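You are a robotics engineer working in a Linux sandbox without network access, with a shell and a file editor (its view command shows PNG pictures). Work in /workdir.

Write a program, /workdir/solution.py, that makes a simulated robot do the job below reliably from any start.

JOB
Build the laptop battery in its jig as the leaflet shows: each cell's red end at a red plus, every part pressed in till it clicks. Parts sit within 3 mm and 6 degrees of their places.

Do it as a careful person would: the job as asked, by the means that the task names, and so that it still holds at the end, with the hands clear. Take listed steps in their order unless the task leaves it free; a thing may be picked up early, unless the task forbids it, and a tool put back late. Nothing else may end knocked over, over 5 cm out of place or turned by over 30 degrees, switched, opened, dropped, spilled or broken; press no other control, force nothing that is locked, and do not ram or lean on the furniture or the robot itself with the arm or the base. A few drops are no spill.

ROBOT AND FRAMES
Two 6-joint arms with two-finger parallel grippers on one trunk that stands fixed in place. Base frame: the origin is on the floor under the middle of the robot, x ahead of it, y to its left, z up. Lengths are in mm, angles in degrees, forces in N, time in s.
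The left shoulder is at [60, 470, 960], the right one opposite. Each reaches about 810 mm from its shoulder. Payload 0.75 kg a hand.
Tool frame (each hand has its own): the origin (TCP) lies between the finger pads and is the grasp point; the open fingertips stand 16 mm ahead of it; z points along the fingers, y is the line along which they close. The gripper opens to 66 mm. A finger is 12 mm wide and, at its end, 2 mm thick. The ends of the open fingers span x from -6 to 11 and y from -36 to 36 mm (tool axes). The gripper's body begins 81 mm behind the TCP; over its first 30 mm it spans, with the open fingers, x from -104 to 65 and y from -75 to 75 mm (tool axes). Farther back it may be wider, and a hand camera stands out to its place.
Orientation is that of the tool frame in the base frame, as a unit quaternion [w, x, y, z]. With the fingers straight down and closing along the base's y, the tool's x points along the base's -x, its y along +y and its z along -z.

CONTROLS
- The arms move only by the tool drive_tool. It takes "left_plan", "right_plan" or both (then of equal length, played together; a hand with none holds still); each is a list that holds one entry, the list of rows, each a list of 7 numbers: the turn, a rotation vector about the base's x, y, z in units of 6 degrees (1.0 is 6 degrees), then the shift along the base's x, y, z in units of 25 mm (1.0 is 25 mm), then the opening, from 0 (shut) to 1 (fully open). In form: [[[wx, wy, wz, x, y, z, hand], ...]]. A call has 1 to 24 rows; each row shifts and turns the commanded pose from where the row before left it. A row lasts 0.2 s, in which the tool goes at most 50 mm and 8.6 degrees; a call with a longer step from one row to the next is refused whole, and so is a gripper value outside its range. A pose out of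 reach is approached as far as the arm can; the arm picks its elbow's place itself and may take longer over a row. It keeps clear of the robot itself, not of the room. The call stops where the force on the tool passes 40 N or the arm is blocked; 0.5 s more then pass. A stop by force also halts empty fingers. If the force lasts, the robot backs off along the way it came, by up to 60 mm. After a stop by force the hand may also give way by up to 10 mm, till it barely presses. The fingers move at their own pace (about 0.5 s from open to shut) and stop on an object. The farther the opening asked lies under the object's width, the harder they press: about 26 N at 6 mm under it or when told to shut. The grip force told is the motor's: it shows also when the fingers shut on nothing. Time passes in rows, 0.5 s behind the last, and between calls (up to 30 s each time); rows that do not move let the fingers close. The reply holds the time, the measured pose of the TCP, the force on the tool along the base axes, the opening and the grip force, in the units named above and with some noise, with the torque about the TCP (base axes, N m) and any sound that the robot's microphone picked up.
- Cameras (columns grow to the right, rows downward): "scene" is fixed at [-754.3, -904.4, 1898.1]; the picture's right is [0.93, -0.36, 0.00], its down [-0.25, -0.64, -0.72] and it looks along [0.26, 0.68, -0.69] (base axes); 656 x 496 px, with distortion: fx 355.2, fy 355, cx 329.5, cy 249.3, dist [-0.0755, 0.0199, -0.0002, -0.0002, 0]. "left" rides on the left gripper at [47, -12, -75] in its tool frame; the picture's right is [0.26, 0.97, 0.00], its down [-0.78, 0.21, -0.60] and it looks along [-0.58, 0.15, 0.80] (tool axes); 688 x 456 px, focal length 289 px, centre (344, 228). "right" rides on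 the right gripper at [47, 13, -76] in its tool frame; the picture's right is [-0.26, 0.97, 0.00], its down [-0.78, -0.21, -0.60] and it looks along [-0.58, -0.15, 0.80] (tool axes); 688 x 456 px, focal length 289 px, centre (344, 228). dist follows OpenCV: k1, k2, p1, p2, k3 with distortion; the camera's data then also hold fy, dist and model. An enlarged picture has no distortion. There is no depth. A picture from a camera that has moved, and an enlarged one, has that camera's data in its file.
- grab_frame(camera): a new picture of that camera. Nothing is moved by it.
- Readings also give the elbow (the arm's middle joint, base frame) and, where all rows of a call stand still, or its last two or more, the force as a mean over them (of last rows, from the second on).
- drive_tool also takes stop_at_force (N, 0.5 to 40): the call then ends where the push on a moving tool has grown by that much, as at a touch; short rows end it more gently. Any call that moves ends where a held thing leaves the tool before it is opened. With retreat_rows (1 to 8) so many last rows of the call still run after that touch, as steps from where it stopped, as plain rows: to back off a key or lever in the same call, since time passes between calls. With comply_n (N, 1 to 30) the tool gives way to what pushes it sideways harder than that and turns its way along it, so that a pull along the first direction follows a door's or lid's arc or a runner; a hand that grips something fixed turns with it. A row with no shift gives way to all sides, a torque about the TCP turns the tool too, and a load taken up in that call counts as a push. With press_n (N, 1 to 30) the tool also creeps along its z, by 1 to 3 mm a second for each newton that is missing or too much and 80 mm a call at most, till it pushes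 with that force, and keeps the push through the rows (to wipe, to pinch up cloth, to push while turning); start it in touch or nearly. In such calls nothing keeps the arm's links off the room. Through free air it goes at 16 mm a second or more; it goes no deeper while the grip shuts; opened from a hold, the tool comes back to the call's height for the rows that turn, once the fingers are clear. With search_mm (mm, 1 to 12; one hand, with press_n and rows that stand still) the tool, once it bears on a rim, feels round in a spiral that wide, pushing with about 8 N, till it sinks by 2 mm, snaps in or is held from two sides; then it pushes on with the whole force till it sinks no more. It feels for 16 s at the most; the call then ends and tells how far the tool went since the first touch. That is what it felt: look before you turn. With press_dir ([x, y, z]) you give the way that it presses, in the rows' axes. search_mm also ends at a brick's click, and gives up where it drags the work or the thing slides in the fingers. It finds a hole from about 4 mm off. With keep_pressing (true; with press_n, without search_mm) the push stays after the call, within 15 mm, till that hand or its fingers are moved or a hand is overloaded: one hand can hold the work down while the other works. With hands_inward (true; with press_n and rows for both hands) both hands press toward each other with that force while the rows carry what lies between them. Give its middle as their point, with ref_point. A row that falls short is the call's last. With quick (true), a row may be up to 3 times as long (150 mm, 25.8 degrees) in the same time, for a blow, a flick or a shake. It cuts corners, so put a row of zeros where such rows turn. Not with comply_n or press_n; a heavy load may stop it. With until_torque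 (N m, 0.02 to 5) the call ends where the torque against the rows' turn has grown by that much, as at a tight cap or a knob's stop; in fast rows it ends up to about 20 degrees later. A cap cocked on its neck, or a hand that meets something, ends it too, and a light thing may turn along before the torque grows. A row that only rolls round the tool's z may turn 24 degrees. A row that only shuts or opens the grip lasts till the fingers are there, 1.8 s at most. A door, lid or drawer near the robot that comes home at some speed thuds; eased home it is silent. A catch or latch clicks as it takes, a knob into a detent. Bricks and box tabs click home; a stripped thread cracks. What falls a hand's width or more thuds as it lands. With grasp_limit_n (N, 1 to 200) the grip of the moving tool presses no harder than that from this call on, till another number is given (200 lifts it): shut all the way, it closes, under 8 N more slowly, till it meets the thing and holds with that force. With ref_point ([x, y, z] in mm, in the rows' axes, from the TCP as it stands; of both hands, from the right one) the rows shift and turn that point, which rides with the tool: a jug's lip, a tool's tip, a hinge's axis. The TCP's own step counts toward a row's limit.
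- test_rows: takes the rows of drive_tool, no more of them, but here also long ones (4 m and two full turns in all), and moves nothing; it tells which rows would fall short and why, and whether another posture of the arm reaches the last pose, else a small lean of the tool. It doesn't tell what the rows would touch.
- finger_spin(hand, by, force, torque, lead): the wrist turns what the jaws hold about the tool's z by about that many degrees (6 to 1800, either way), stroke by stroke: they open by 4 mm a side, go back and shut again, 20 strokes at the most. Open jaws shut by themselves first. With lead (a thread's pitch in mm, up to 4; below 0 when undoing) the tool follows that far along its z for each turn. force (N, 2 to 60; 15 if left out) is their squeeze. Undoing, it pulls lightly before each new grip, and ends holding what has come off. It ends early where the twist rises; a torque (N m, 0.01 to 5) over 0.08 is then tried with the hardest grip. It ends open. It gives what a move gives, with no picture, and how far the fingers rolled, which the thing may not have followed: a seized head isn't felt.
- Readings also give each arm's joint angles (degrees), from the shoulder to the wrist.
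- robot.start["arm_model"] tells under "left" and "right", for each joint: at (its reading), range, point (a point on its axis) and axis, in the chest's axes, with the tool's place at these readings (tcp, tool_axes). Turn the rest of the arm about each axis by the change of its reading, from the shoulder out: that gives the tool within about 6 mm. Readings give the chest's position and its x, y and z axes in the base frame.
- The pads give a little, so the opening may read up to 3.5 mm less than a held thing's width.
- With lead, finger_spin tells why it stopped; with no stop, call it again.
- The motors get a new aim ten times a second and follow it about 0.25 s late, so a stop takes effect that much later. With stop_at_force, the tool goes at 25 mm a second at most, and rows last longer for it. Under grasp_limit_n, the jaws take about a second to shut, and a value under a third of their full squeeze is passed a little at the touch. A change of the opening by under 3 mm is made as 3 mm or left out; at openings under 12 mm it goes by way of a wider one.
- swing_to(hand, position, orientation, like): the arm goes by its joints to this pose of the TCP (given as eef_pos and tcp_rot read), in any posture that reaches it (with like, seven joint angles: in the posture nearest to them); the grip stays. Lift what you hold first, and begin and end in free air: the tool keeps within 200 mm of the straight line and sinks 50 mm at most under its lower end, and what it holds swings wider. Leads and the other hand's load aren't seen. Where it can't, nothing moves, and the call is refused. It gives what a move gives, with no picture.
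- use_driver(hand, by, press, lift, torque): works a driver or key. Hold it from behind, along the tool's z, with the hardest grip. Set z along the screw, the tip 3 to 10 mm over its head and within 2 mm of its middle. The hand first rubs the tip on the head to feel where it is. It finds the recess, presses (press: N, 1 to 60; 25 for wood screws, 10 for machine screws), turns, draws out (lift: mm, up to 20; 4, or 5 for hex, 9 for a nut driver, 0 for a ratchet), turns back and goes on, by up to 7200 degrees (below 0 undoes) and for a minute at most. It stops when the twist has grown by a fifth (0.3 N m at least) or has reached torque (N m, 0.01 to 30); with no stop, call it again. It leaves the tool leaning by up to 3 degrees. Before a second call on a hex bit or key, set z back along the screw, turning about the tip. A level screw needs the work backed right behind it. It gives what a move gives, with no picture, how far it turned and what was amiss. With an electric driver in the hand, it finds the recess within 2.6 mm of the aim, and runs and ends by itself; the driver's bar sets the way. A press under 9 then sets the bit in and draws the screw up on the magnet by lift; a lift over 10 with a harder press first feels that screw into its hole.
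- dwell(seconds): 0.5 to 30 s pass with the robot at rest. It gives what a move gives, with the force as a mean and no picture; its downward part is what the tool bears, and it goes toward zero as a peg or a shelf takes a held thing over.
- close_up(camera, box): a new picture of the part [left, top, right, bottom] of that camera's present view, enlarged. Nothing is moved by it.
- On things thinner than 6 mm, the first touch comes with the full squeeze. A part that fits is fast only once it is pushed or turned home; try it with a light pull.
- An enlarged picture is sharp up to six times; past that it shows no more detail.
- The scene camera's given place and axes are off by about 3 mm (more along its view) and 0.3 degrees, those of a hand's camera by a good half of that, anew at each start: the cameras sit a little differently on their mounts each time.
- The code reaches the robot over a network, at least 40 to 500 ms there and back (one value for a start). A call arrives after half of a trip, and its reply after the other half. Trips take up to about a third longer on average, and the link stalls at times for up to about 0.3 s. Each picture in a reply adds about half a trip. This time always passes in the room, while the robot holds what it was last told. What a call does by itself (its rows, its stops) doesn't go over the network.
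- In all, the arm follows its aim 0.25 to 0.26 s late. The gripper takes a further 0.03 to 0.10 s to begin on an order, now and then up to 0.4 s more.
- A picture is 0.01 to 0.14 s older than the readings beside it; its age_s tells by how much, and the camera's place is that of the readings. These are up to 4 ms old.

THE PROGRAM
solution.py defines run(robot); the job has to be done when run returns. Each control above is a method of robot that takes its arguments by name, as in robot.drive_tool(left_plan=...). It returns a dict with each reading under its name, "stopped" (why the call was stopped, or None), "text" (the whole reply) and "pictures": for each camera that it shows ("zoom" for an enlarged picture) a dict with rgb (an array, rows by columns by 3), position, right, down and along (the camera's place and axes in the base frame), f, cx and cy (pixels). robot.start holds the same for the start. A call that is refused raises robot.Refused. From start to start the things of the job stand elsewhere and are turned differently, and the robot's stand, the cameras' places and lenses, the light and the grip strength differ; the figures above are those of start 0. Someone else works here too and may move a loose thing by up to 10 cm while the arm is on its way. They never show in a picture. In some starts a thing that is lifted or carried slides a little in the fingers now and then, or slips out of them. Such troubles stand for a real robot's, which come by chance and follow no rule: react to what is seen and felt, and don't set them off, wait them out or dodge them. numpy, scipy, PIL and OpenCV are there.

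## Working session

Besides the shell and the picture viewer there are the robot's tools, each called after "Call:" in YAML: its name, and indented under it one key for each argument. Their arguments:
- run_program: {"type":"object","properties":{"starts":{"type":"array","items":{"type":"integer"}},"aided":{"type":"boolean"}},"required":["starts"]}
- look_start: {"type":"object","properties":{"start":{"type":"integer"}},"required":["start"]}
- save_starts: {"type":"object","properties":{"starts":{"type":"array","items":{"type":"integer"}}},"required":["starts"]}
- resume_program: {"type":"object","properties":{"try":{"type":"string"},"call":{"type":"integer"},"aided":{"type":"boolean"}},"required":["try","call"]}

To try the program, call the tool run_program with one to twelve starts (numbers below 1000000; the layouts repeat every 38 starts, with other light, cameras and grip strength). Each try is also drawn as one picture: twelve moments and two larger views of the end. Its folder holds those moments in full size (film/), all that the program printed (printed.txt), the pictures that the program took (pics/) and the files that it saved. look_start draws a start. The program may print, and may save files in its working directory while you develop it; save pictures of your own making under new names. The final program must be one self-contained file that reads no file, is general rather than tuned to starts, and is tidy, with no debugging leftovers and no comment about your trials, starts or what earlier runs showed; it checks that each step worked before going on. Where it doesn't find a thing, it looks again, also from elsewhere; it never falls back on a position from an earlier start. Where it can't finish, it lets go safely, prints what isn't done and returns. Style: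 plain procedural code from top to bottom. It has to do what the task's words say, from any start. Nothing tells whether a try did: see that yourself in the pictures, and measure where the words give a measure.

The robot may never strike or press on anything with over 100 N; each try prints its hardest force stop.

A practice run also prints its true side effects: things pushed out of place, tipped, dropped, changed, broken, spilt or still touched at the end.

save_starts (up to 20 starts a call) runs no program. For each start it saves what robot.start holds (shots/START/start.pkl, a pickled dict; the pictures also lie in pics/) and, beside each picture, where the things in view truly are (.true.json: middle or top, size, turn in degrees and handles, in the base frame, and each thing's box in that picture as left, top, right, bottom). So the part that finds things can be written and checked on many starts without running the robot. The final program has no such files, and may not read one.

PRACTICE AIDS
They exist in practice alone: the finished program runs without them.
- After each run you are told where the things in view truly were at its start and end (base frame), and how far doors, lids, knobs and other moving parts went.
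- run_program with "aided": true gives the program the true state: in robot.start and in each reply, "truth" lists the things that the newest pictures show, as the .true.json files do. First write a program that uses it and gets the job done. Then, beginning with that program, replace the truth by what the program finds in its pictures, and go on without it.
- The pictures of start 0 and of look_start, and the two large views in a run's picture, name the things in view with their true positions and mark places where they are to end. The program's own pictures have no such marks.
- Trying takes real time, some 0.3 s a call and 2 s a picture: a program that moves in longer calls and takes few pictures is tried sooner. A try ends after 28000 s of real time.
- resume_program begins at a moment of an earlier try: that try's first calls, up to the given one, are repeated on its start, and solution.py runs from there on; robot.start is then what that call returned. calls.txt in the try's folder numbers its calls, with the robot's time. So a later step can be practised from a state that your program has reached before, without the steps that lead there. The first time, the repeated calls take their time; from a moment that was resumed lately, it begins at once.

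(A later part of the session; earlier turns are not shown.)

```bash
cd /workdir && ls && cat build.sh && wc -l src/*.py && cat src/a_geometry.py
```

```text
ba0.py
ba1.pkl
ba1.py
ba2.pkl
ba2.py
ba3.pkl
ba3.py
build.sh
cams0.pkl
col.py
dev.py
fing.py
fing2.py
fing3.pkl
fing3.py
fing4.pkl
fing4.py
fric.pkl
geo.py
inst.pkl
kin.py
lay.py
lib.py
mdl.py
mont.py
pics
plot.py
pm.py
pm2.py
pm3.py
runs
shots
solution.py
src
start0
t1.py
t10.py
t11.py
t12.py
t13.py
t14.py
t15.py
t16.py
t17.py
t2.py
t3.py
t4.py
t5.py
t6.py
t7.py
t8.py
t9.py
x1.py
x2.py
x3.py
x4.py
#!/bin/bash
cat "$@" > solution.py && python -c "import ast;ast.parse(open('solution.py').read())"
  170 src/a_geometry.py
  173 src/b_arm.py
  118 src/c_models.py
  153 src/d_vision.py
  226 src/e_look.py
  148 src/f_find.py
  988 total
import cv2
import numpy as np
from scipy.spatial.transform import Rotation

UP = np.array([0.0, 0.0, 1.0])


# ---------------------------------------------------------------- poses

def turn(v):
    return Rotation.from_rotvec(v).as_matrix()


def turn_of(R):
    return Rotation.from_matrix(R).as_rotvec()


def euler(axes, degrees):
    return Rotation.from_euler(axes, degrees, degrees=True).as_matrix()


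def frame(R=np.eye(3), p=(0, 0, 0)):
    T = np.zeros(np.broadcast_shapes(np.shape(R)[:-2], np.shape(p)[:-1]) + (4, 4))
    T[..., :3, :3], T[..., :3, 3], T[..., 3, 3] = R, p, 1
    return T


def inv(T):
    return np.linalg.inv(T)


def apply(T, X):
    """The points X moved by the pose T, or by each of several poses."""
    X = np.asarray(X, float)
    return X @ np.swapaxes(T[..., :3, :3], -1, -2) + (T[..., None, :3, 3] if X.ndim > 1 else T[..., :3, 3])


def pose_of(d):
    """The pose given by six numbers: a rotation vector and a shift."""
    return frame(turn(d[..., :3]), d[..., 3:])


def numbers_of(T):
    return np.concatenate([turn_of(T[..., :3, :3]), T[..., :3, 3]], -1)


def shifted(T, by):
    return frame(p=by) @ T


def gap(A, B):
    """How far two poses lie apart, in mm and in degrees."""
    d = numbers_of(inv(A) @ B)
    return np.linalg.norm(d[..., 3:], axis=-1), np.degrees(np.linalg.norm(d[..., :3], axis=-1))


def between(A, B, shares):
    d = np.outer(shares, numbers_of(inv(A) @ B))
    return A @ pose_of(d)


def unit(v):
    return v / np.maximum(np.linalg.norm(v, axis=-1, keepdims=True), 1e-9)


def doubt(degrees, mm):
    """The covariance of a pose that may be off by about so much about and along each axis."""
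    return np.diag(np.r_[np.radians(np.broadcast_to(degrees, 3)), np.broadcast_to(mm, 3)] ** 2)


# ---------------------------------------------------------------- solids

def loft(a, b, drawn=True):
    """A convex solid between two rings of points: its bounding planes and its edges with their two faces."""
    a, b = np.array(a, float), np.array(b, float)
    a2, b2 = np.roll(a, -1, 0), np.roll(b, -1, 0)
    middle = (a.mean(0) + b.mean(0)) / 2
    normals = unit(np.vstack([np.cross(b2 - a, b - a2), np.cross(a, a2).sum(0), np.cross(b, b2).sum(0)]))
    on = np.vstack([(a + b + a2 + b2) / 4, a.mean(0), b.mean(0)])
    normals *= np.sign(((on - middle) * normals).sum(1))[:, None]
    side, caps = normals[:-2], [np.tile(n, (len(a), 1)) for n in normals[-2:]]
    edges = np.vstack([np.stack([a, a2, side, caps[0]], 1), np.stack([b, b2, side, caps[1]], 1),
                       np.stack([a, b, side, np.roll(side, 1, 0)], 1)])
    return {"planes": np.c_[normals, (normals * on).sum(1)], "edges": edges if drawn else edges[:0],
            "corners": np.vstack([a, b])}


def ring(outline, axis, level):
    return np.insert(np.array(outline, float), axis, level, axis=1)


def prism(outline, axis, low, high, drawn=True):
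    return loft(ring(outline, axis, low), ring(outline, axis, high), drawn)


def rectangle(x, y):
    return [(x[0], y[0]), (x[1], y[0]), (x[1], y[1]), (x[0], y[1])]


def circle(r, n=20, centre=(0, 0)):
    t = np.arange(n) * 2 * np.pi / n
    return np.c_[np.cos(t), np.sin(t)] * r + centre


def box(x, y, z, drawn=True):
    return prism(rectangle(x, y), 2, *z, drawn)


def decal(outline, axis, level, facing=1):
    """A flat printed shape: edges that hide nothing."""
    a = ring(outline, axis, level)
    n = np.tile(np.eye(3)[axis] * facing, (len(a), 1))
    return {"planes": None, "edges": np.stack([a, np.roll(a, -1, 0), n, n], 1), "corners": a}


def moved(solids, T):
    out = []
    for s in solids:
        e = s["edges"] @ T[:3, :3].T
        e[:, :2] += T[:3, 3]
        planes = s["planes"]
        if planes is not None:
            n = planes[:, :3] @ T[:3, :3].T
            planes = np.c_[n, planes[:, 3] + n @ T[:3, 3]]
        out.append({"planes": planes, "edges": e, "corners": apply(T, s["corners"])})
    return out


def hidden(X, eye, solids, grow=-0.05):
    """Which of the points X are hidden from the eye by the solids."""
    out = np.zeros(len(X), bool)
    d = X - eye
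    for s in solids:
        if s["planes"] is None:
            continue
        n = s["planes"][:, :3]
        room = s["planes"][:, 3] + grow - n @ eye
        speed = d @ n.T
        t = room / np.where(np.abs(speed) < 1e-9, 1e-9, speed)
        enter = np.where(speed < 0, t, 0).max(1)
        leave = np.where(speed >= 0, t, 1).min(1)
        out |= np.maximum(enter, 0) < np.minimum(leave, 1)
    return out


def clearance(X, solids, most=12.0):
    """For each point about how far it lies outside the solids; below zero if inside one."""
    flat = X.reshape(-1, 3)
    out = np.full(len(flat), most)
    low, high = flat.min(0), flat.max(0)
    for s in solids:
        a, b = s["corners"].min(0) - most, s["corners"].max(0) + most
        if s["planes"] is None or (a > high).any() or (b < low).any():
            continue
        near = np.flatnonzero((flat[:, 2] < b[2]) & (flat[:, 1] > a[1]) & (flat[:, 1] < b[1])
                              & (flat[:, 0] > a[0]) & (flat[:, 0] < b[0]))
        out[near] = np.minimum(out[near], (flat[near] @ s["planes"][:, :3].T - s["planes"][:, 3]).max(1))
    return out.reshape(X.shape[:-1])


def skin(solids, step):
    """Points about a step apart on the edges and the side faces of the solids."""
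    points = []
    for s in solids:
        a, b = np.split(s["corners"], 2)
        for p, q, r, t in zip(a, np.roll(a, -1, 0), b, np.roll(b, -1, 0)):
            for u in np.linspace(0, 1, 2 + int(np.linalg.norm(r - p) / step)):
                start, end = p + u * (r - p), q + u * (t - q)
                points.append(np.linspace(start, end, 1 + int(np.linalg.norm(end - start) / step), endpoint=False))
    return np.vstack(points)
```

```bash
cd /workdir && cat src/b_arm.py src/c_models.py
```

```text
# ---------------------------------------------------------------- arms
# All work is done in the jig's frame: origin on the board under the middle of the shell, x toward the
# connector's pocket, z up. Each arm learns from its pictures where its readings put it in that frame.

GIVE = np.array([0.3, 0.16, 0.15, 0.55, 0.55, 0.55])      # degrees a joint yields for each N m
STICK = np.array([0.31, 0.8, 0.42, 0.13, 0.08, 0.3])      # degrees a joint stays behind its aim
WEIGHT = np.array([6.3, 3.8, 1.0])                        # N m of upper arm, forearm and hand when level
JOINT_ERROR = np.array([1.5, 0.8, 1.0, 2.8, 1.8, 3.2])    # degrees a joint may truly be off its reading
DRIFT = doubt(0.1, 0.3)                                   # what those errors leave unexplained
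WIDEST = 66.0


def new_arm(start, hand):
    model = start["arm_model"][hand]
    points = np.array(model["point"] + [model["tcp"]])[[1, 3, 5, 7]] + start["chest position"]
    spans = np.diff(points, axis=0)
    lengths = np.linalg.norm(spans, axis=1)
    mirror = model["axis"][0][2]
    heading = np.radians(model["at"][0] * mirror)
    slant = np.degrees(np.arctan2(spans[0] @ (np.cos(heading), np.sin(heading), 0), spans[0, 2]))
    limits = np.delete(np.array(model["range"]), 2, axis=0)
    low, high = limits[:, 0] + 8, limits[:, 1] - 8
    low[2:5], high[3] = (24, -135, 14), 135
    errors = np.zeros((18, 18))
    errors[:6, :6], errors[6:12, 6:12], errors[12:, 12:] = doubt((0.6, 0.6, 8), (60, 60, 6)), np.diag(JOINT_ERROR ** 2), DRIFT
    arm = {"hand": hand, "shoulder": points[0], "lengths": lengths, "bend": slant - model["at"][1],
           "signs": np.array([mirror, 1, 1, mirror, 1, mirror]), "low": low, "high": high,
           "play": np.zeros(6), "opening": WIDEST, "base": frame(p=(-420, 0, -748)),
           "errors": np.zeros(18), "doubt": errors, "holds": None}
    take_readings(arm, start)
    arm["seen_at"] = arm["q"]
    return arm


def link_axes(arm, q):
    """The directions of upper arm, forearm and tool, and the tool's rotation, for joint angles in degrees."""
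    upper = euler("ZY", np.stack([q[..., 0], q[..., 1] + arm["bend"]], -1))
    fore = euler("ZY", np.stack([q[..., 0], q[..., 1] + q[..., 2]], -1))
    tool = fore @ euler("ZYZ", q[..., 3:])
    return np.stack([upper[..., 2], fore[..., 2], tool[..., 2]], -2), tool


def forward(arm, q):
    axes, R = link_axes(arm, q)
    return frame(R, arm["shoulder"] + arm["lengths"] @ axes)


def backward(arm, T):
    """The joint angles for tool poses; a pose that is too far away gives a straight elbow."""
    upper, fore, tool = arm["lengths"]
    x, y, z = np.moveaxis(T[..., :3, 3] - tool * T[..., :3, 2] - arm["shoulder"], -1, 0)
    fold = np.arccos(np.clip((x * x + y * y + z * z - upper ** 2 - fore ** 2) / (2 * upper * fore), -1, 1))
    slant = np.arctan2(np.hypot(x, y), z) - np.arctan2(fore * np.sin(fold), upper + fore * np.cos(fold))
    heading = np.arctan2(y, x)
    W = np.swapaxes(euler("ZY", np.degrees(np.stack([heading, slant + fold], -1))), -1, -2) @ T[..., :3, :3]
    q = np.stack([heading, slant, fold, np.arctan2(W[..., 1, 2], W[..., 0, 2]),
                  np.arccos(np.clip(W[..., 2, 2], -1, 1)), np.arctan2(W[..., 2, 1], -W[..., 2, 0])], -1)
    return np.degrees(q) + np.array([0, -1, 1, 0, 0, 0]) * arm["bend"]


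def jacobian(arm, q):
    """Turn (rad) and shift (mm) of the tool along the base's axes for a degree of each joint."""
    T, moves = forward(arm, q), forward(arm, q + 0.01 * np.eye(6))
    return np.c_[turn_of(moves[:, :3, :3] @ T[:3, :3].T), moves[:, :3, 3] - T[:3, 3]].T / 0.01


def sag(arm, q):
    """How far each joint hangs from its aim under the arm's weight."""
    energy = link_axes(arm, q + np.vstack([np.zeros(6), 0.01 * np.eye(6)]))[0][..., 2] @ WEIGHT
    return -GIVE * np.degrees(energy[1:] - energy[0]) / 0.01


def take_readings(arm, reply):
    """Note the opening and the joint angles, sharpened by the more finely given pose of the tool."""
    hand = arm["hand"]
    q = np.delete(np.array(reply[hand + "_joint angles"]), 2) * arm["signs"]
    read = frame(Rotation.from_quat(np.roll(reply[hand + "_tcp_rot"], -1)).as_matrix(), reply[hand + "_eef_pos"])
    T = forward(arm, q)
    miss = np.r_[turn_of(read[:3, :3] @ T[:3, :3].T), read[:3, 3] - T[:3, 3]]
    weights = np.r_[[1200] * 3, [12] * 3]
    J = jacobian(arm, q) * weights[:, None]
    arm["q"] = q + np.linalg.solve(J.T @ J + 600 * np.eye(6), J.T @ (miss * weights))
    arm["width"], arm["grip"] = reply[hand + "_width"], reply[hand + "_grip_force"]
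    arm["force"] = np.array(reply.get(hand + "_mean force", reply[hand + "_contact_force"]))


def tool_pose(arm, q=None, errors=None):
    """Where the tool truly is in the jig's frame."""
    q = arm["q"] if q is None else q
    e = arm["errors"] if errors is None else errors
    return pose_of(e[..., :6]) @ arm["base"] @ forward(arm, q + e[..., 6:12]) @ pose_of(e[..., 12:])


def joints_for(arm, T):
    """The readings at which the tool truly stands at T."""
    e = arm["errors"]
    return backward(arm, inv(pose_of(e[:6]) @ arm["base"]) @ T @ inv(pose_of(e[12:]))) - e[6:12]


def strain(arm, q):
    """How awkward postures are: nothing well within the joints' ranges, infinite outside them."""
    room = np.minimum(q - arm["low"], arm["high"] - q)
    return np.where((room > 0).all(-1), (np.clip(1 - room / 22, 0, 1) ** 2).sum(-1), np.inf)


def outcome_of(arm, replies):
    for each in (arm, arm["other"]):
        take_readings(each, replies[-1])
    text = " ".join(reply["text"] for reply in replies)
    return {"stopped": replies[-1]["stopped"], "click": "click" in text, "text": text}


def drive(robot, arm, aims, **options):
    """Lead the motors' aims through these joint angles and wait for the arm to come to rest."""
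    poses = forward(arm, np.array(aims))
    steps = np.c_[np.degrees(turn_of(poses[1:, :3, :3] @ np.swapaxes(poses[:-1, :3, :3], 1, 2))),
                  np.diff(poses[:, :3, 3], axis=0)]
    rows = []
    for step in steps:
        pieces = 1 + int(max(np.linalg.norm(step[:3]) / 8.4, np.linalg.norm(step[3:]) / 48))
        rows += [step / pieces / (6, 6, 6, 25, 25, 25)] * pieces
    rows = [[*map(float, row), arm["opening"] / WIDEST] for row in rows + [np.zeros(6)] * 3]
    replies = []
    while rows and not (replies and replies[-1]["stopped"]):
        replies.append(robot.drive_tool(**{arm["hand"] + "_plan": [rows[:24]]}, **options))
        rows = rows[24:]
    return outcome_of(arm, replies)


def follow(robot, arm, path, **options):
    """Take the joints along a path, aiming ahead of them by their sag and their friction."""
    before, play = arm["q"], arm["play"]
    aims = [before - sag(arm, before) + play]
    for q, step in zip(path, np.diff([before, *path], axis=0)):
        play = np.clip(play + STICK * step / 0.05, -STICK, STICK)
        aims.append(q - sag(arm, q) + play)
    outcome = drive(robot, arm, aims, **options)
    slack = np.clip(aims[-1] + sag(arm, arm["q"]) - arm["q"], -STICK, STICK)
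    dragged = (np.abs(arm["q"] - before) > 0.06) & (np.abs(play) > 0.99 * STICK)
    arm["play"] = np.where(dragged, play, slack)
    if outcome["stopped"]:
        arm["play"] = sag(arm, arm["q"])
    return outcome


def line(arm, start, goal, mm=30.0):
    """The joint path that takes the tool straight from one pose to another, so many mm a row."""
    far, turned = gap(start, goal)
    rows = 1 + int(max(far / mm, turned * 4 / mm))
    return joints_for(arm, between(start, goal, np.arange(1, rows + 1) / rows))


def move(robot, arm, goal, mm=20.0, **options):
    return follow(robot, arm, line(arm, tool_pose(arm), goal, mm), **options)


def swing(robot, arm, q, ways, trim):
    """Set the motors' aims outright, for joints that arrive from the sides given by ways."""
    arm["play"] = STICK * ways + trim
    aim = q - sag(arm, q) + arm["play"]
    T = forward(arm, aim)
    reply = robot.swing_to(hand=arm["hand"], position=T[:3, 3].tolist(),
                           orientation=np.roll(Rotation.from_matrix(T[:3, :3]).as_quat(), 1).tolist(),
                           like=np.insert(aim * arm["signs"], 2, 0).tolist())
    return outcome_of(arm, [reply])


def set_fingers(robot, arm, opening):
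    arm["opening"] = float(np.clip(opening, 0, WIDEST))
    rows = [[0, 0, 0, 0, 0, 0, arm["opening"] / WIDEST]] * 4
    return outcome_of(arm, [robot.drive_tool(**{arm["hand"] + "_plan": [rows]})])


# ---------------------------------------------------------------- the jig, the parts and the hand

def shell_solids():
    solids = [box((-28, 28), (-117, 117), (-1, 3), False), box((28, 31), (-15.9, 15.9), (0, 8)),
              prism([(28, 0), (25, 0), (25, 11), (26, 12), (28, 12)], 1, -104.8, 104.8),
              prism([(46, 0), (42.8, 0), (42.8, 8), (44, 9), (46, 9)], 1, -15.9, 15.9)]
    a, b = 6.0, 1.7
    plus = np.array([(a, b), (b, b), (b, a), (-b, a), (-b, b), (-a, b),
                     (-a, -b), (-b, -b), (-b, -a), (b, -a), (b, -b), (a, -b)])
    for x, y, _ in PLUSES:
        solids += [decal(plus + (x, y), 2, 3), decal(rectangle((x - b, x + b), (y + 44 - a, y + 44 + a)), 2, 3)]
    for y in ((-104.8, -37.9), (-33.1, 33.1), (37.9, 104.8)):
        solids.append(prism([(-28, 0), (-25, 0), (-25, 11), (-26, 12), (-28, 12)], 1, *y))
        solids += [prism([(x, 3), (x + 3, 3), (x + 3, 11), (x + 2, 12), (x + 1, 12), (x, 11)], 1, *y) for x in (-6, 16)]
    for s in (-1, 1):
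        solids += [box((-28, 28), (s * 104.8, s * 117), (0, 12)), box((19, 25), (s * 60.4, s * 64), (3, 11)),
                   prism([(s * 19, 0), (s * 15.9, 0), (s * 15.9, 8), (s * 17, 9), (s * 19, 9)], 0, 28, 46),
                   prism(circle(2.7, 16, (0, s * 111)), 2, 12, 17)]
    return solids


def fixture_solids():
    """The board with the jig's corner blocks, the cells' cradles and the holders."""
    solids = [box((-105, 194.5), (-319.7, 319.7), (-8, 0))]
    for s in (-1, 1):
        solids += [box((-56, -24), (y + s * 2.4, y + s * 10.4), (0, 5.5)) for y in (-175, -225)]
        solids.append(box((45 + s * 2.9, 45 + s * 10.9), (-267, -183), (0, 5.5)))
        for t in (-1, 1):
            solids += [box((t * 10, t * 37), (s * 118.5, s * 127), (0, 8)),
                       box((t * 29.6, t * 37), (s * 95, s * 118.5), (0, 8))]
            solids += [box((x + s * 7.1, x + s * 11.9), (y + t * 20, y + t * 28), (0, 2.8))
                       for x in (-50, 0, 50) for y in (180, 270)]
    return solids


def finger_solids(width):
    """The two fingers in the tool's frame, with only those edges that stand out against the background."""
    solids = []
    for s in (-1, 1):
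        tip = ring(rectangle((-1.5, 8.6), (width / 2, width / 2 + 1)), 2, TIP)
        root = ring(rectangle((-24.1, 22), (width / 2 + 6, width / 2 + 28.2)), 2, -49.5)
        wedge = loft(tip * (1, s, 1), root * (1, s, 1))
        wedge["edges"] = wedge["edges"][[0, 1, 2, 8, 10]]
        y = s * (width / 2 + 6), s * (width / 2 + 24)
        solids += [wedge, prism(circle(10.5, 10, (18.3, -52.5)), 1, *y, False), box((-26, 26), y, (-81, -49.5), False)]
    return solids


TIP = 15.9                                                # how far the fingertips stand ahead of the TCP
PLUSES = np.array([(x, y - 22, 3) for x in (-15.5, 6.5) for y in (-71, 0, 71)])
SHELL, FIXTURES = shell_solids(), fixture_solids()
OUTLINE = [box((-28, 28), (-117, 117), (-1, 12), False), box((28, 46), (-19, 19), (-1, 9), False)]
TABLE = [box((-700, 700), (-900, 900), (-60, -8), False)]
BODY = [box((-28, 28), (-75, 75), (-120, -81), False), box((28, 66), (-28, 28), (-110, -69), False),
        box((-106, -28), (-40, 40), (-160, -88), False), box((-42, 42), (-42, 42), (-240, -120), False)]
STAND = [box((-250, 145), (-640, 640), (790, 885), False), box((0, 135), (400, 540), (880, 1010), False),
         box((0, 135), (-540, -400), (880, 1010), False), box((700, 900), (-900, 900), (700, 1060), False)]

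GREEN, RED, ORANGE, BLUE, LIGHT, DARK, GROUND, OTHER, COVERED = range(9)


def dots(colour, xs, ys, zs, normal):
    """Points of one colour on a face, each with the face's normal."""
    return [(x, y, z, *normal, colour) for x in xs for y in ys for z in zs]


def halo(x, y, z):
    """Points just outside a box of these half sizes, where the ground should show."""
    along = np.linspace(-0.8, 0.8, 4) * y
    return [dot for s in (-1, 1) for dot in (dots(GROUND, [s * (x + 6)], along, [0], (s, 0, 0))
                                             + dots(GROUND, [0], along, [s * (z + 6)], (0, 0, s))
                                             + dots(GROUND, [-x / 2, x / 2], [s * (y + 7)], [0], (0, s, 0)))]


def part_kinds():
    """Each part in its own frame, long along y: its shape, its colours, and the print that tells its way round."""
    round_ = circle(9, 24)
    cell = {"solids": [prism(round_, 1, -32.3, -22.4), prism(round_, 1, -22.4, 32.3)], "half": (9, 32.5, 9),
            "paint": [dot for x, z in round_[::2] for colour, ys in ((RED, (-30, -25)), (GREEN, (-19, -4, 12, 29)))
                      for dot in dots(colour, [x], ys, [z], (x / 9, 0, z / 9))],
            "key": GREEN, "rolls": (0,)}
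    plate = {"solids": [prism([(-2, -9), (2, -9), (2, 5.5), (1.2, 9.2), (-1.2, 9.2), (-2, 5.5)], 1, -20.1, 20.1)],
             "half": (2, 22, 9), "paint": dots(ORANGE, [0], range(-18, 19, 6), [9], UP), "key": ORANGE,
             "rolls": (0, 90)}
    controller = {"solids": [box((-0.5, 2.5), (-60, 60), (-9, 9))]
                  + [box((-2.2, -0.5), (y - 6, y + 6), (-7, 7)) for y in (-32, 0, 32)], "half": (2.5, 60, 9),
                  "paint": dots(BLUE, [-0.5], (-56, -46, -21, -11, 11, 21, 46, 56), (-6, 6), (-1, 0, 0))
                  + dots(DARK, [-2.2], (-35, -29, -3, 3, 29, 35), (-3, 3), (-1, 0, 0))
                  + dots(BLUE, [2.5], range(-56, 57, 8), (-5, 5), (1, 0, 0)), "key": BLUE, "rolls": (90, -90, 0),
                  "print": ((-0.5, 48, 1.5), (0, 8, 0), (0, 0, 3), (-1, 0, 0)), "flip": euler("X", 180)}
    connector = {"solids": [box((-5.4, 5.4), (-15.4, 15.4), (-8.4, 8.4))], "half": (5.5, 15.5, 8.5), "paint": [],
                 "key": LIGHT, "rolls": (90, 0),
                 "print": ((0, 0, 8.5), (0, 11, 0), (3, 0, 0), UP), "flip": euler("Y", 180)}
    lid = {"solids": [box((-27.9, 27.9), (-116.9, 116.9), (-6.5, 6.5)), decal(rectangle((-22, 22), (-75, 75)), 2, 6.5)],
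           "half": (28, 117, 6.5), "key": DARK, "rolls": (0, 180),
           "paint": dots(DARK, (-22, 0, 22), (-110, -83, 83, 110), [6.5], UP)
           + dots(LIGHT, (-18, 18), (-68, -40, -15, 10), [6.5], UP) + dots(LIGHT, [0], (-15, 71), [6.5], UP)
           + dots(DARK, (-22, 22), range(-110, 111, 22), [-6.5], -UP),
           "print": ((-15.5, 45, 6.5), (0, 22, 0), (2.5, 0, 0), UP), "flip": euler("Z", 180)}
    for s in (-1, 1):
        plate["solids"] += [box((-2, 2), (s * 20.1, s * 22), (-9, -0.8)),
                            decal(rectangle((-16.2, 16.2), (-7, 5.2)), 0, s * 2, s)]
        plate["paint"] += (dots(ORANGE, [s * 2], range(-18, 19, 6), [7.2], (s, 0, 0))
                           + dots(ORANGE, [s * 2], (-19, 19), (-3, 2), (s, 0, 0)))
        controller["paint"] += dots(BLUE, [1], range(-50, 51, 20), [s * 9], (0, 0, s))
        connector["paint"] += (dots(LIGHT, [s * 5.5], (-12, -4, 4, 12), (-5.5, 0, 5.5), (s, 0, 0))
                               + dots(LIGHT, (-2.5, 2.5), (-13.8, -7, 0, 7, 13.8), [s * 8.5], (0, 0, s)))
    kinds = {"cell": cell, "plate": plate, "controller": controller, "connector": connector, "lid": lid}
    for kind in kinds.values():
        kind["paint"] = np.array(kind["paint"] + halo(*kind["half"]), float)
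        kind["half"] = np.array(kind["half"], float)
    return kinds


KINDS = part_kinds()
COUNTS = {"lid": 1, "cell": 6, "plate": 2, "controller": 1, "connector": 1}
```

```bash
cd /workdir && cat src/d_vision.py src/e_look.py
```

```text
# ---------------------------------------------------------------- fitting models to pictures

def project(view, X):
    d = apply(inv(view["T"]), X)
    return view["c"] + view["f"] * d[..., :2] / np.maximum(d[..., 2:], 1e-3)


def rays(view, uv):
    uv = (np.asarray(uv, float) - view["c"]) / view["f"]
    return np.concatenate([uv, np.ones(uv.shape[:-1] + (1,))], -1) @ view["T"][:3, :3].T


def on_level(view, uv, z):
    d, eye = rays(view, uv), view["T"][:3, 3]
    return eye + d * ((z - eye[2]) / np.minimum(d[..., 2], -1e-3))[..., None]


def visible(view, X, solids=()):
    """Which points lie in the picture, hidden neither by the solids nor by what covers the view."""
    uv, eye = project(view, X), view["T"][:3, 3]
    ok = (uv > 3).all(1) & (uv < 2 * view["c"] - 4).all(1) & ((X - eye) @ view["T"][:3, 2] > 20)
    ok[ok] = ~hidden(X[ok], eye, view["covers"], 0.3)
    ok[ok] = ~hidden(X[ok], eye, solids)
    return ok


def edge_points(solids, view, step):
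    """Points along the edges of the solids that the view shows, with their directions."""
    e = np.vstack([s["edges"] for s in solids])
    eye = view["T"][:3, 3]
    to_eye = unit(eye - e[:, :2].mean(1))
    f1, f2 = (e[:, 2] * to_eye).sum(1), (e[:, 3] * to_eye).sum(1)
    bend = (e[:, 2] * e[:, 3]).sum(1)
    e = e[np.where((bend > 0.9) & (bend < 0.99999), f1 * f2 < 0, np.maximum(f1, f2) > 0.03)]
    span = e[:, 1] - e[:, 0]
    length, along = np.linalg.norm(span, axis=1), unit(span)
    foot = e[:, 0] + along * np.clip(((eye - e[:, 0]) * along).sum(1), 0, length)[:, None]
    count = np.clip(np.round(length * view["f"] / np.linalg.norm(foot - eye, axis=1) / step), 1, 80).astype(int)
    which = np.repeat(np.arange(len(e)), count)
    share = (np.arange(count.sum()) - (np.cumsum(count) - count)[which] + 0.5) / count[which]
    X = e[which, 0] + span[which] * share[:, None]
    ok = visible(view, X, solids)
    return X[ok], along[which[ok]]


def edge_normals(view, X, along):
    uv = project(view, X)
    t = unit(project(view, X + 0.1 * along) - uv)
    return uv, np.c_[-t[:, 1], t[:, 0]]


def edge_distances(view):
    """For six directions, each pixel's distance from the nearest edge that runs that way."""
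    if "distances" not in view["kept"]:
        smooth = cv2.GaussianBlur(view["tone"], (0, 0), 0.6)
        gx, gy = cv2.Sobel(smooth, -1, 1, 0), cv2.Sobel(smooth, -1, 0, 1)
        channel = (gx ** 2 + gy ** 2).argmax(2)[..., None]
        gx, gy = (np.take_along_axis(g, channel, 2)[..., 0] * 25 for g in (gx, gy))
        edges = cv2.Canny(gx.astype(np.int16), gy.astype(np.int16), 30, 55, L2gradient=True) > 0
        angle = np.arctan2(gy, gx)
        masks = [edges & (np.abs(np.sin(angle - k * np.pi / 6)) < 0.42) for k in range(6)]
        view["kept"]["distances"] = np.stack([cv2.distanceTransform((~m).astype(np.uint8), cv2.DIST_L2, 3)
                                              for m in masks]).clip(0, 99).astype(np.float16)
    return view["kept"]["distances"]


def edge_candidates(view, uv, normal, reach, most=4):
    """For each point the offsets along its normal of the strongest colour steps, and how strong they are."""
    offsets = np.arange(-reach - 2, reach + 3)
    tangent = np.c_[normal[:, 1], -normal[:, 0]]
    profile = 0
    for aside in (-2, -1, 0, 1, 2):
        at = ((uv + aside * tangent)[:, None] + normal[:, None] * offsets[:, None]).astype(np.float32)
        profile = profile + cv2.remap(view["tone"], at, None, cv2.INTER_LINEAR, borderMode=cv2.BORDER_REPLICATE) / 5
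    g = np.linalg.norm(profile[:, 2:] - profile[:, :-2], axis=2)
    before, here, after = g[:, :-2], g[:, 1:-1], g[:, 2:]
    peak = np.where((here >= before) & (here > after), here, 0)
    best = np.argsort(-peak, 1)[:, :most]
    fine = 0.5 * (before - after) / np.minimum(before - 2 * here + after, -1e-6)
    strength = np.take_along_axis(peak, best, 1) ** 2
    return best - reach + np.clip(np.take_along_axis(fine, best, 1), -0.5, 0.5), strength / (strength + 1.0)


def scatter_search(solids, views, cov, tries):
    """Of many small moves drawn at random, the one that lays the solids' edges best on the pictures' edges."""
    rng = np.random.default_rng(0)
    spread = np.linalg.cholesky(cov).T
    parents, sets = np.zeros((1, 6)), []

    def pixels(view, X, d):
        P = apply((inv(view["T"]) @ pose_of(d)), X).astype(np.float32)
        return P[..., :2] * (np.float32(view["f"]) / np.maximum(P[..., 2:], 1)) + view["c"].astype(np.float32)

    for view in views:
        X, along = edge_points(solids, view, 6.0)
        pick = rng.permutation(len(X))[:300 // len(views)]
        if len(pick) > 8:
            normal = edge_normals(view, X[pick], along[pick])[1]
            way = np.round(np.arctan2(normal[:, 1], normal[:, 0]) * 6 / np.pi).astype(int) % 6
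            sway = np.linalg.norm(pixels(view, X[pick], spread) - pixels(view, X[pick], parents), axis=0).mean()
            sets.append((view, X[pick], way, edge_distances(view), sway))
    for share in (1.0, 0.4, 0.18, 0.08) if sets else ():
        draws = parents[rng.integers(len(parents), size=tries)] + rng.normal(size=(tries, 6)) * share
        draws[:len(parents)] = parents
        score = -0.004 * (draws ** 2).sum(1)
        for view, X, way, distance, sway in sets:
            uv = np.round(pixels(view, X, draws @ spread)).astype(np.int32)
            h, w = distance.shape[1:]
            inside = (uv >= 0).all(2) & (uv[..., 0] < w) & (uv[..., 1] < h)
            miss = distance[way, uv[..., 1].clip(0, h - 1), uv[..., 0].clip(0, w - 1)].astype(np.float32)
            width = max(1.2, 0.3 * share * sway)
            score += np.where(inside, 1 / (1 + (miss / width) ** 2), 0.2).mean(1) / len(sets)
        parents = draws[np.argsort(-score)[:max(3, int(40 * share))]]
    return parents[0] @ spread


def seen_in(view, T):
    """The same view, told in the frame T."""
    back = inv(T)
    return {**view, "T": back @ view["T"], "covers": moved(view["covers"], back)}


def fit(solids, views, T, cov, tries=800):
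    """Fit a model's pose to the pictures, starting from T, which is in doubt by cov in the model's own frame.

    Tells the pose, its covariance, the share of the visible edges that were found and how many points were tried."""
    views = [seen_in(view, T) for view in views]
    d = scatter_search(solids, views, cov, tries) if tries else np.zeros(6)
    prior = np.linalg.inv(cov)
    share, seen, A = 0.0, 0, prior
    for reach, widths in ((7, (3, 2.5, 2)), (5, (2, 1.5, 1.2)), (3, (1.2, 1, 0.9, 0.9))):
        placed, rows = moved(solids, pose_of(d)), []
        for view in views:
            X, along = edge_points(placed, view, 5.0)
            if len(X):
                uv, normal = edge_normals(view, X, along)
                G = np.stack([((project(view, X + 0.01 * e) - uv) * normal).sum(1) / 0.01 for e in np.eye(3)], 1)
                rows.append((np.c_[np.cross(X - d[3:], G), G], *edge_candidates(view, uv, normal, reach)))
        if not rows:
            break
        J, offset, strength = (np.vstack(part) for part in zip(*rows))
        step = np.zeros(6)
        for width in widths:
            weight = strength * np.exp(-0.5 * ((offset - (J @ step)[:, None]) / width) ** 2)
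            weight /= weight.sum(1, keepdims=True) + 0.1
            A = 0.15 * (J.T * weight.sum(1)) @ J + prior
            step = np.linalg.solve(A, 0.15 * J.T @ (weight * offset).sum(1) - prior @ d)
        d = np.r_[turn_of(turn(step[:3]) @ turn(d[:3])), d[3:] + step[3:]]
        close = np.abs(offset - (J @ step)[:, None]) < 1.2
        share, seen = float(((strength * close).max(1) > 0.15).mean()), len(J)
    return {"T": T @ pose_of(d), "cov": np.linalg.inv(A), "share": share, "seen": seen, "surprise": d @ prior @ d}


# ---------------------------------------------------------------- getting about

DOWN = euler("Y", 180)


def placed(parts):
    return [solid for part in parts for solid in moved(KINDS[part["kind"]]["solids"], part["T"])]


def load_solids(arm):
    """What the hand holds, in the tool's frame."""
    return moved(KINDS[arm["holds"]["kind"]]["solids"], arm["grasp"]) if arm["holds"] else []


def link_solids(arm, q):
    """The upper arm and the forearm."""
    T = pose_of(arm["errors"][:6]) @ arm["base"]
    axes = link_axes(arm, q + arm["errors"][6:12])[0][:2]
    joints = arm["shoulder"] + np.cumsum(np.vstack([np.zeros(3), axes * arm["lengths"][:2, None]]), 0)
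    side = unit(np.cross(*axes))
    rings = [circle(55, 4) @ (side, np.cross(side, axis)) for axis in axes]
    return moved([loft(a + r, b + r, False) for a, b, r in zip(joints, joints[1:], rings)], T)


def arm_solids(arm):
    hand = finger_solids(arm["width"]) + BODY + load_solids(arm)
    return moved(hand, tool_pose(arm)) + link_solids(arm, arm["q"])


def lying(arm):
    """The parts whose places are known and that are in no hand."""
    return [part for part in arm["parts"] if part is not arm["holds"] and part is not arm["other"]["holds"]]


def surroundings(arm):
    """All that the hand must keep clear of."""
    stand = moved(STAND, pose_of(arm["errors"][:6]) @ arm["base"])
    return TABLE + FIXTURES + SHELL + placed(lying(arm)) + stand + arm_solids(arm["other"])


def hand_points(arm):
    return np.vstack([skin(finger_solids(arm["width"]) + load_solids(arm), 9), skin(BODY, 24)])


def travel(robot, arm, goal):
    """Go through free air to the joint angles goal, by a raised way if the direct one is not clear."""
    start, points, around = arm["q"], hand_points(arm), surroundings(arm)
    ends = clearance(apply(tool_pose(arm, np.array([start, goal])), points), around, 25).min(1)
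    best = None
    for lift in (0, 3, 6, 10, 15, 22, 30):
        up = np.array([0, -lift, 0, 0, 0, 0])
        corners = np.array([start, start + up, goal + up, goal])
        path = np.vstack([np.linspace(a, b, 2 + int(np.abs(b - a) @ (9, 9, 8, 4, 4, 4) / 36))[1:]
                          for a, b in zip(corners, corners[1:]) if np.any(a != b)] or [goal])
        poses = tool_pose(arm, path)
        room = clearance(apply(poses, points), around, 25).min(1)
        from_ends = np.linalg.norm(poses[:, None, :3, 3] - tool_pose(arm, corners[[0, 3]])[:, :3, 3], axis=2)
        lack = (np.minimum((ends - 1 + 0.15 * from_ends).min(1), 22) - room).max()
        if best is None or lack < best[0]:
            best = lack, path
        if lack <= 0:
            break
    return follow(robot, arm, best[1])


def park(robot, arm):
    side = np.sign(arm["shoulder"][1])
    goal = backward(arm, frame(DOWN, arm["shoulder"] + (260, 20 * side, 20)))
    if np.abs(arm["q"] - goal)[:3].max() > 6:
        goal[5] = arm["q"][5].clip(-90, 90)
        travel(robot, arm, goal)


# ---------------------------------------------------------------- looking

def camera_pose(arm, q=None, errors=None):
    return tool_pose(arm, q, errors) @ arm["mount"]


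def view_of(picture, T, covers):
    tone = cv2.GaussianBlur(np.sqrt(picture["rgb"].astype(np.float32) + 8), (0, 0), 0.6)
    return {"rgb": picture["rgb"], "tone": tone, "f": picture["f"], "c": np.array([picture["cx"], picture["cy"]]),
            "T": T, "covers": covers, "kept": {}}


def measure_mount(arm, picture):
    """Find from the fingers in a picture how the camera truly sits on the hand."""
    u, _, v = np.linalg.svd(np.array([picture["right"], picture["down"], picture["along"]]).T)
    given = inv(forward(arm, arm["q"])) @ frame(u @ v, picture["position"])
    fingers = moved(finger_solids(arm["width"]), inv(given))
    found = fit(fingers, [view_of(picture, np.eye(4), [])], np.eye(4), doubt(0.15, 1.8))
    arm["mount"] = given @ inv(found["T"])
    arm["lens"] = {"f": picture["f"], "c": np.array([picture["cx"], picture["cy"]])}
    return found["share"] > 0.6


def take_view(robot, arm):
    """A new picture from the hand's camera, placed where the arm believes the camera to be."""
    picture = robot.grab_frame(camera=arm["hand"])["pictures"][arm["hand"]]
    keep = np.exp(-np.abs(arm["q"] - arm["seen_at"]).sum() / 50)
    fading = np.r_[np.ones(12), np.full(6, keep)]
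    arm["errors"], arm["doubt"] = arm["errors"] * fading, arm["doubt"] * np.outer(fading, fading)
    arm["doubt"][12:, 12:] += (1.02 - keep ** 2) * DRIFT
    arm["seen_at"] = arm["q"]
    return placed_view(arm, view_of(picture, None, []))


def placed_view(arm, view):
    own = moved(finger_solids(arm["width"]) + load_solids(arm), tool_pose(arm))
    return {**view, "T": camera_pose(arm), "covers": own + arm_solids(arm["other"]), "q": arm["q"]}


def sway(arm):
    """How each of the arm's errors moves the scene before its camera."""
    others = camera_pose(arm, errors=arm["errors"] + 1e-4 * np.eye(18))
    return numbers_of(camera_pose(arm) @ inv(others)).T / 1e-4


def learn(arm, found):
    """Correct the arm's errors by where a picture shows the jig."""
    truly = inv(found["T"]) @ camera_pose(arm)
    before, P = arm["errors"], arm["doubt"]
    for _ in range(3):
        H = sway(arm)
        C = H @ P @ H.T
        K = P @ H.T @ np.linalg.inv(C)
        arm["errors"] = before + K @ (numbers_of(camera_pose(arm) @ inv(truly)) + H @ (arm["errors"] - before))
    arm["doubt"] = P - K @ (C - found["cov"]) @ K.T


def look(robot, arm):
    """Take a picture and sharpen the arm's knowledge of its place by the jig and the board in it."""
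    view = take_view(robot, arm)
    H = sway(arm)
    cov = H @ arm["doubt"] @ H.T
    covered = {**view, "covers": view["covers"] + placed(lying(arm))}
    found = fit(SHELL + FIXTURES, [covered], np.eye(4), cov, 800 if cov[3:, 3:].trace() > 4 else 0)
    trace("look", arm, view, found)
    if found["seen"] > 40 and found["share"] > 0.5 and found["surprise"] < 45:
        learn(arm, found)
    return placed_view(arm, view)


def find_jig(arm, view):
    """The first fix, from the six red pluses in the shell. Tells whether it was found."""
    r, g, b = np.moveaxis(view["rgb"].astype(float), 2, 0)
    _, _, stats, centres = cv2.connectedComponentsWithStats(((r > 1.6 * g + 10) & (r > 1.6 * b + 10)).astype(np.uint8))
    spots = on_level(view, centres[(stats[:, 4] > 5) & (stats[:, 4] < 400)], 3)
    guesses = {}
    for a in spots:
        for c in spots:
            d = c - a
            if abs(np.linalg.norm(d) - 71) < 11 and d[1] > abs(d[0]):
                R = euler("Z", np.degrees(np.arctan2(-d[0], d[1])))
                for plus in PLUSES:
                    T = frame(R, a - R @ plus)
                    miss = np.linalg.norm(apply(T, PLUSES)[:, None] - spots, axis=2).min(1)
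                    guesses[tuple(np.round(T[:2, 3] / 12))] = (np.clip(1 - miss / 12, 0, 1).sum(), T)
    best = sorted((guess for guess in guesses.values() if guess[0] > 2.5), key=lambda guess: -guess[0])[:3]
    fits = [fit(SHELL + FIXTURES, [view], T, doubt((3, 3, 1.5), (2, 3, 9)), 2500) for _, T in best]
    found = max(fits, key=lambda f: f["share"], default=None)
    trace("jig", arm, view, found)
    if not found or found["share"] < 0.55 or found["seen"] < 200:
        return False
    learn(arm, found)
    return True


def look_pose(arm, points, distances, avoid=(), leans=(0, 18, 36)):
    """Joint angles near the present ones from which the camera sees these points well, or None.

    The line of sight keeps away from those of the views in avoid."""
    points = np.array(points, float).reshape(-1, 3)
    middle = points.mean(0)
    ways = [(way, lean) for lean in leans for way in range(0, 360 if lean else 1, 45)]
    tilts = turn(np.array([np.radians(lean) * euler("Z", way)[0] for way, lean in ways]))
    R = (tilts[:, None] @ euler("Z", np.arange(0, 360, 20)[:, None]) @ DOWN).reshape(-1, 3, 3)
    eye = {**arm["lens"], "T": arm["mount"]}
    aims = unit(rays(eye, eye["c"] * [(1, 0.3), (1, 0.5)]))
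    T = np.concatenate([frame(R, middle - R @ (arm["mount"][:3, 3] + far * aim)) for far in distances for aim in aims])
    q = joints_for(arm, T)
    sight = unit(middle - apply(T, arm["mount"][:3, 3]))
    cost = strain(arm, q) + np.abs(q - arm["q"]) @ (1, 1, 1, 0.6, 0.6, 0.5) / 200 + 2 * (1 + sight[:, 2])
    cost += np.repeat(np.arange(len(distances)), 2 * len(R)) * 0.4
    for view in avoid:
        apart = np.degrees(np.arccos(np.clip(sight @ unit(middle - view["T"][:3, 3]), -1, 1)))
        cost += 3 * np.clip(1 - apart / 32, 0, 1)
    T, q, cost = (a[np.isfinite(cost)] for a in (T, q, cost))
    if not len(q):
        return None
    eye["covers"] = finger_solids(arm["width"]) + load_solids(arm)
    rough = (points[None] + np.vstack([np.eye(3)[:2], -np.eye(3)[:2]])[:, None] * 7).reshape(-1, 3)
    cost += 6 * (1 - visible(eye, apply(inv(T), rough).reshape(-1, 3)).reshape(len(T), -1).mean(1))
    hand, around, other = hand_points(arm), surroundings(arm), arm_solids(arm["other"])
    for i in np.argsort(cost)[:150]:
        blocked = hidden(points, apply(T[i], arm["mount"][:3, 3]), other).mean()
        if blocked < 0.3 and clearance(apply(T[i], hand), around, 20).min() > 16:
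            return q[i]
    return None


def look_at(robot, arm, points, distances, avoid=(), leans=(0, 18, 36)):
    q = look_pose(arm, points, distances, avoid, leans)
    if q is None:
        return None
    travel(robot, arm, q)
    return look(robot, arm)


def get_bearings(robot, arm):
    """Find the jig, and learn the arm's errors from views of it from several sides."""
    for x, y in ((0, 0), (0, 110), (0, -110), (60, 0), (-60, 0), (60, 150), (60, -150), (-60, 150), (-60, -150)):
        q = look_pose(arm, PLUSES + (x, y, 0), (300, 260), leans=(0, 15))
        if q is not None:
            travel(robot, arm, q)
            if find_jig(arm, take_view(robot, arm)):
                break
    else:
        return []
    views = []
    for y, far in ((0, 230), (60, 180), (-60, 180), (0, 190)):
        view = look_at(robot, arm, PLUSES * (1, 0.5, 1) + (0, y, 0), (far, far + 50), views[-2:])
        views += [view] if view else []
    return views
```

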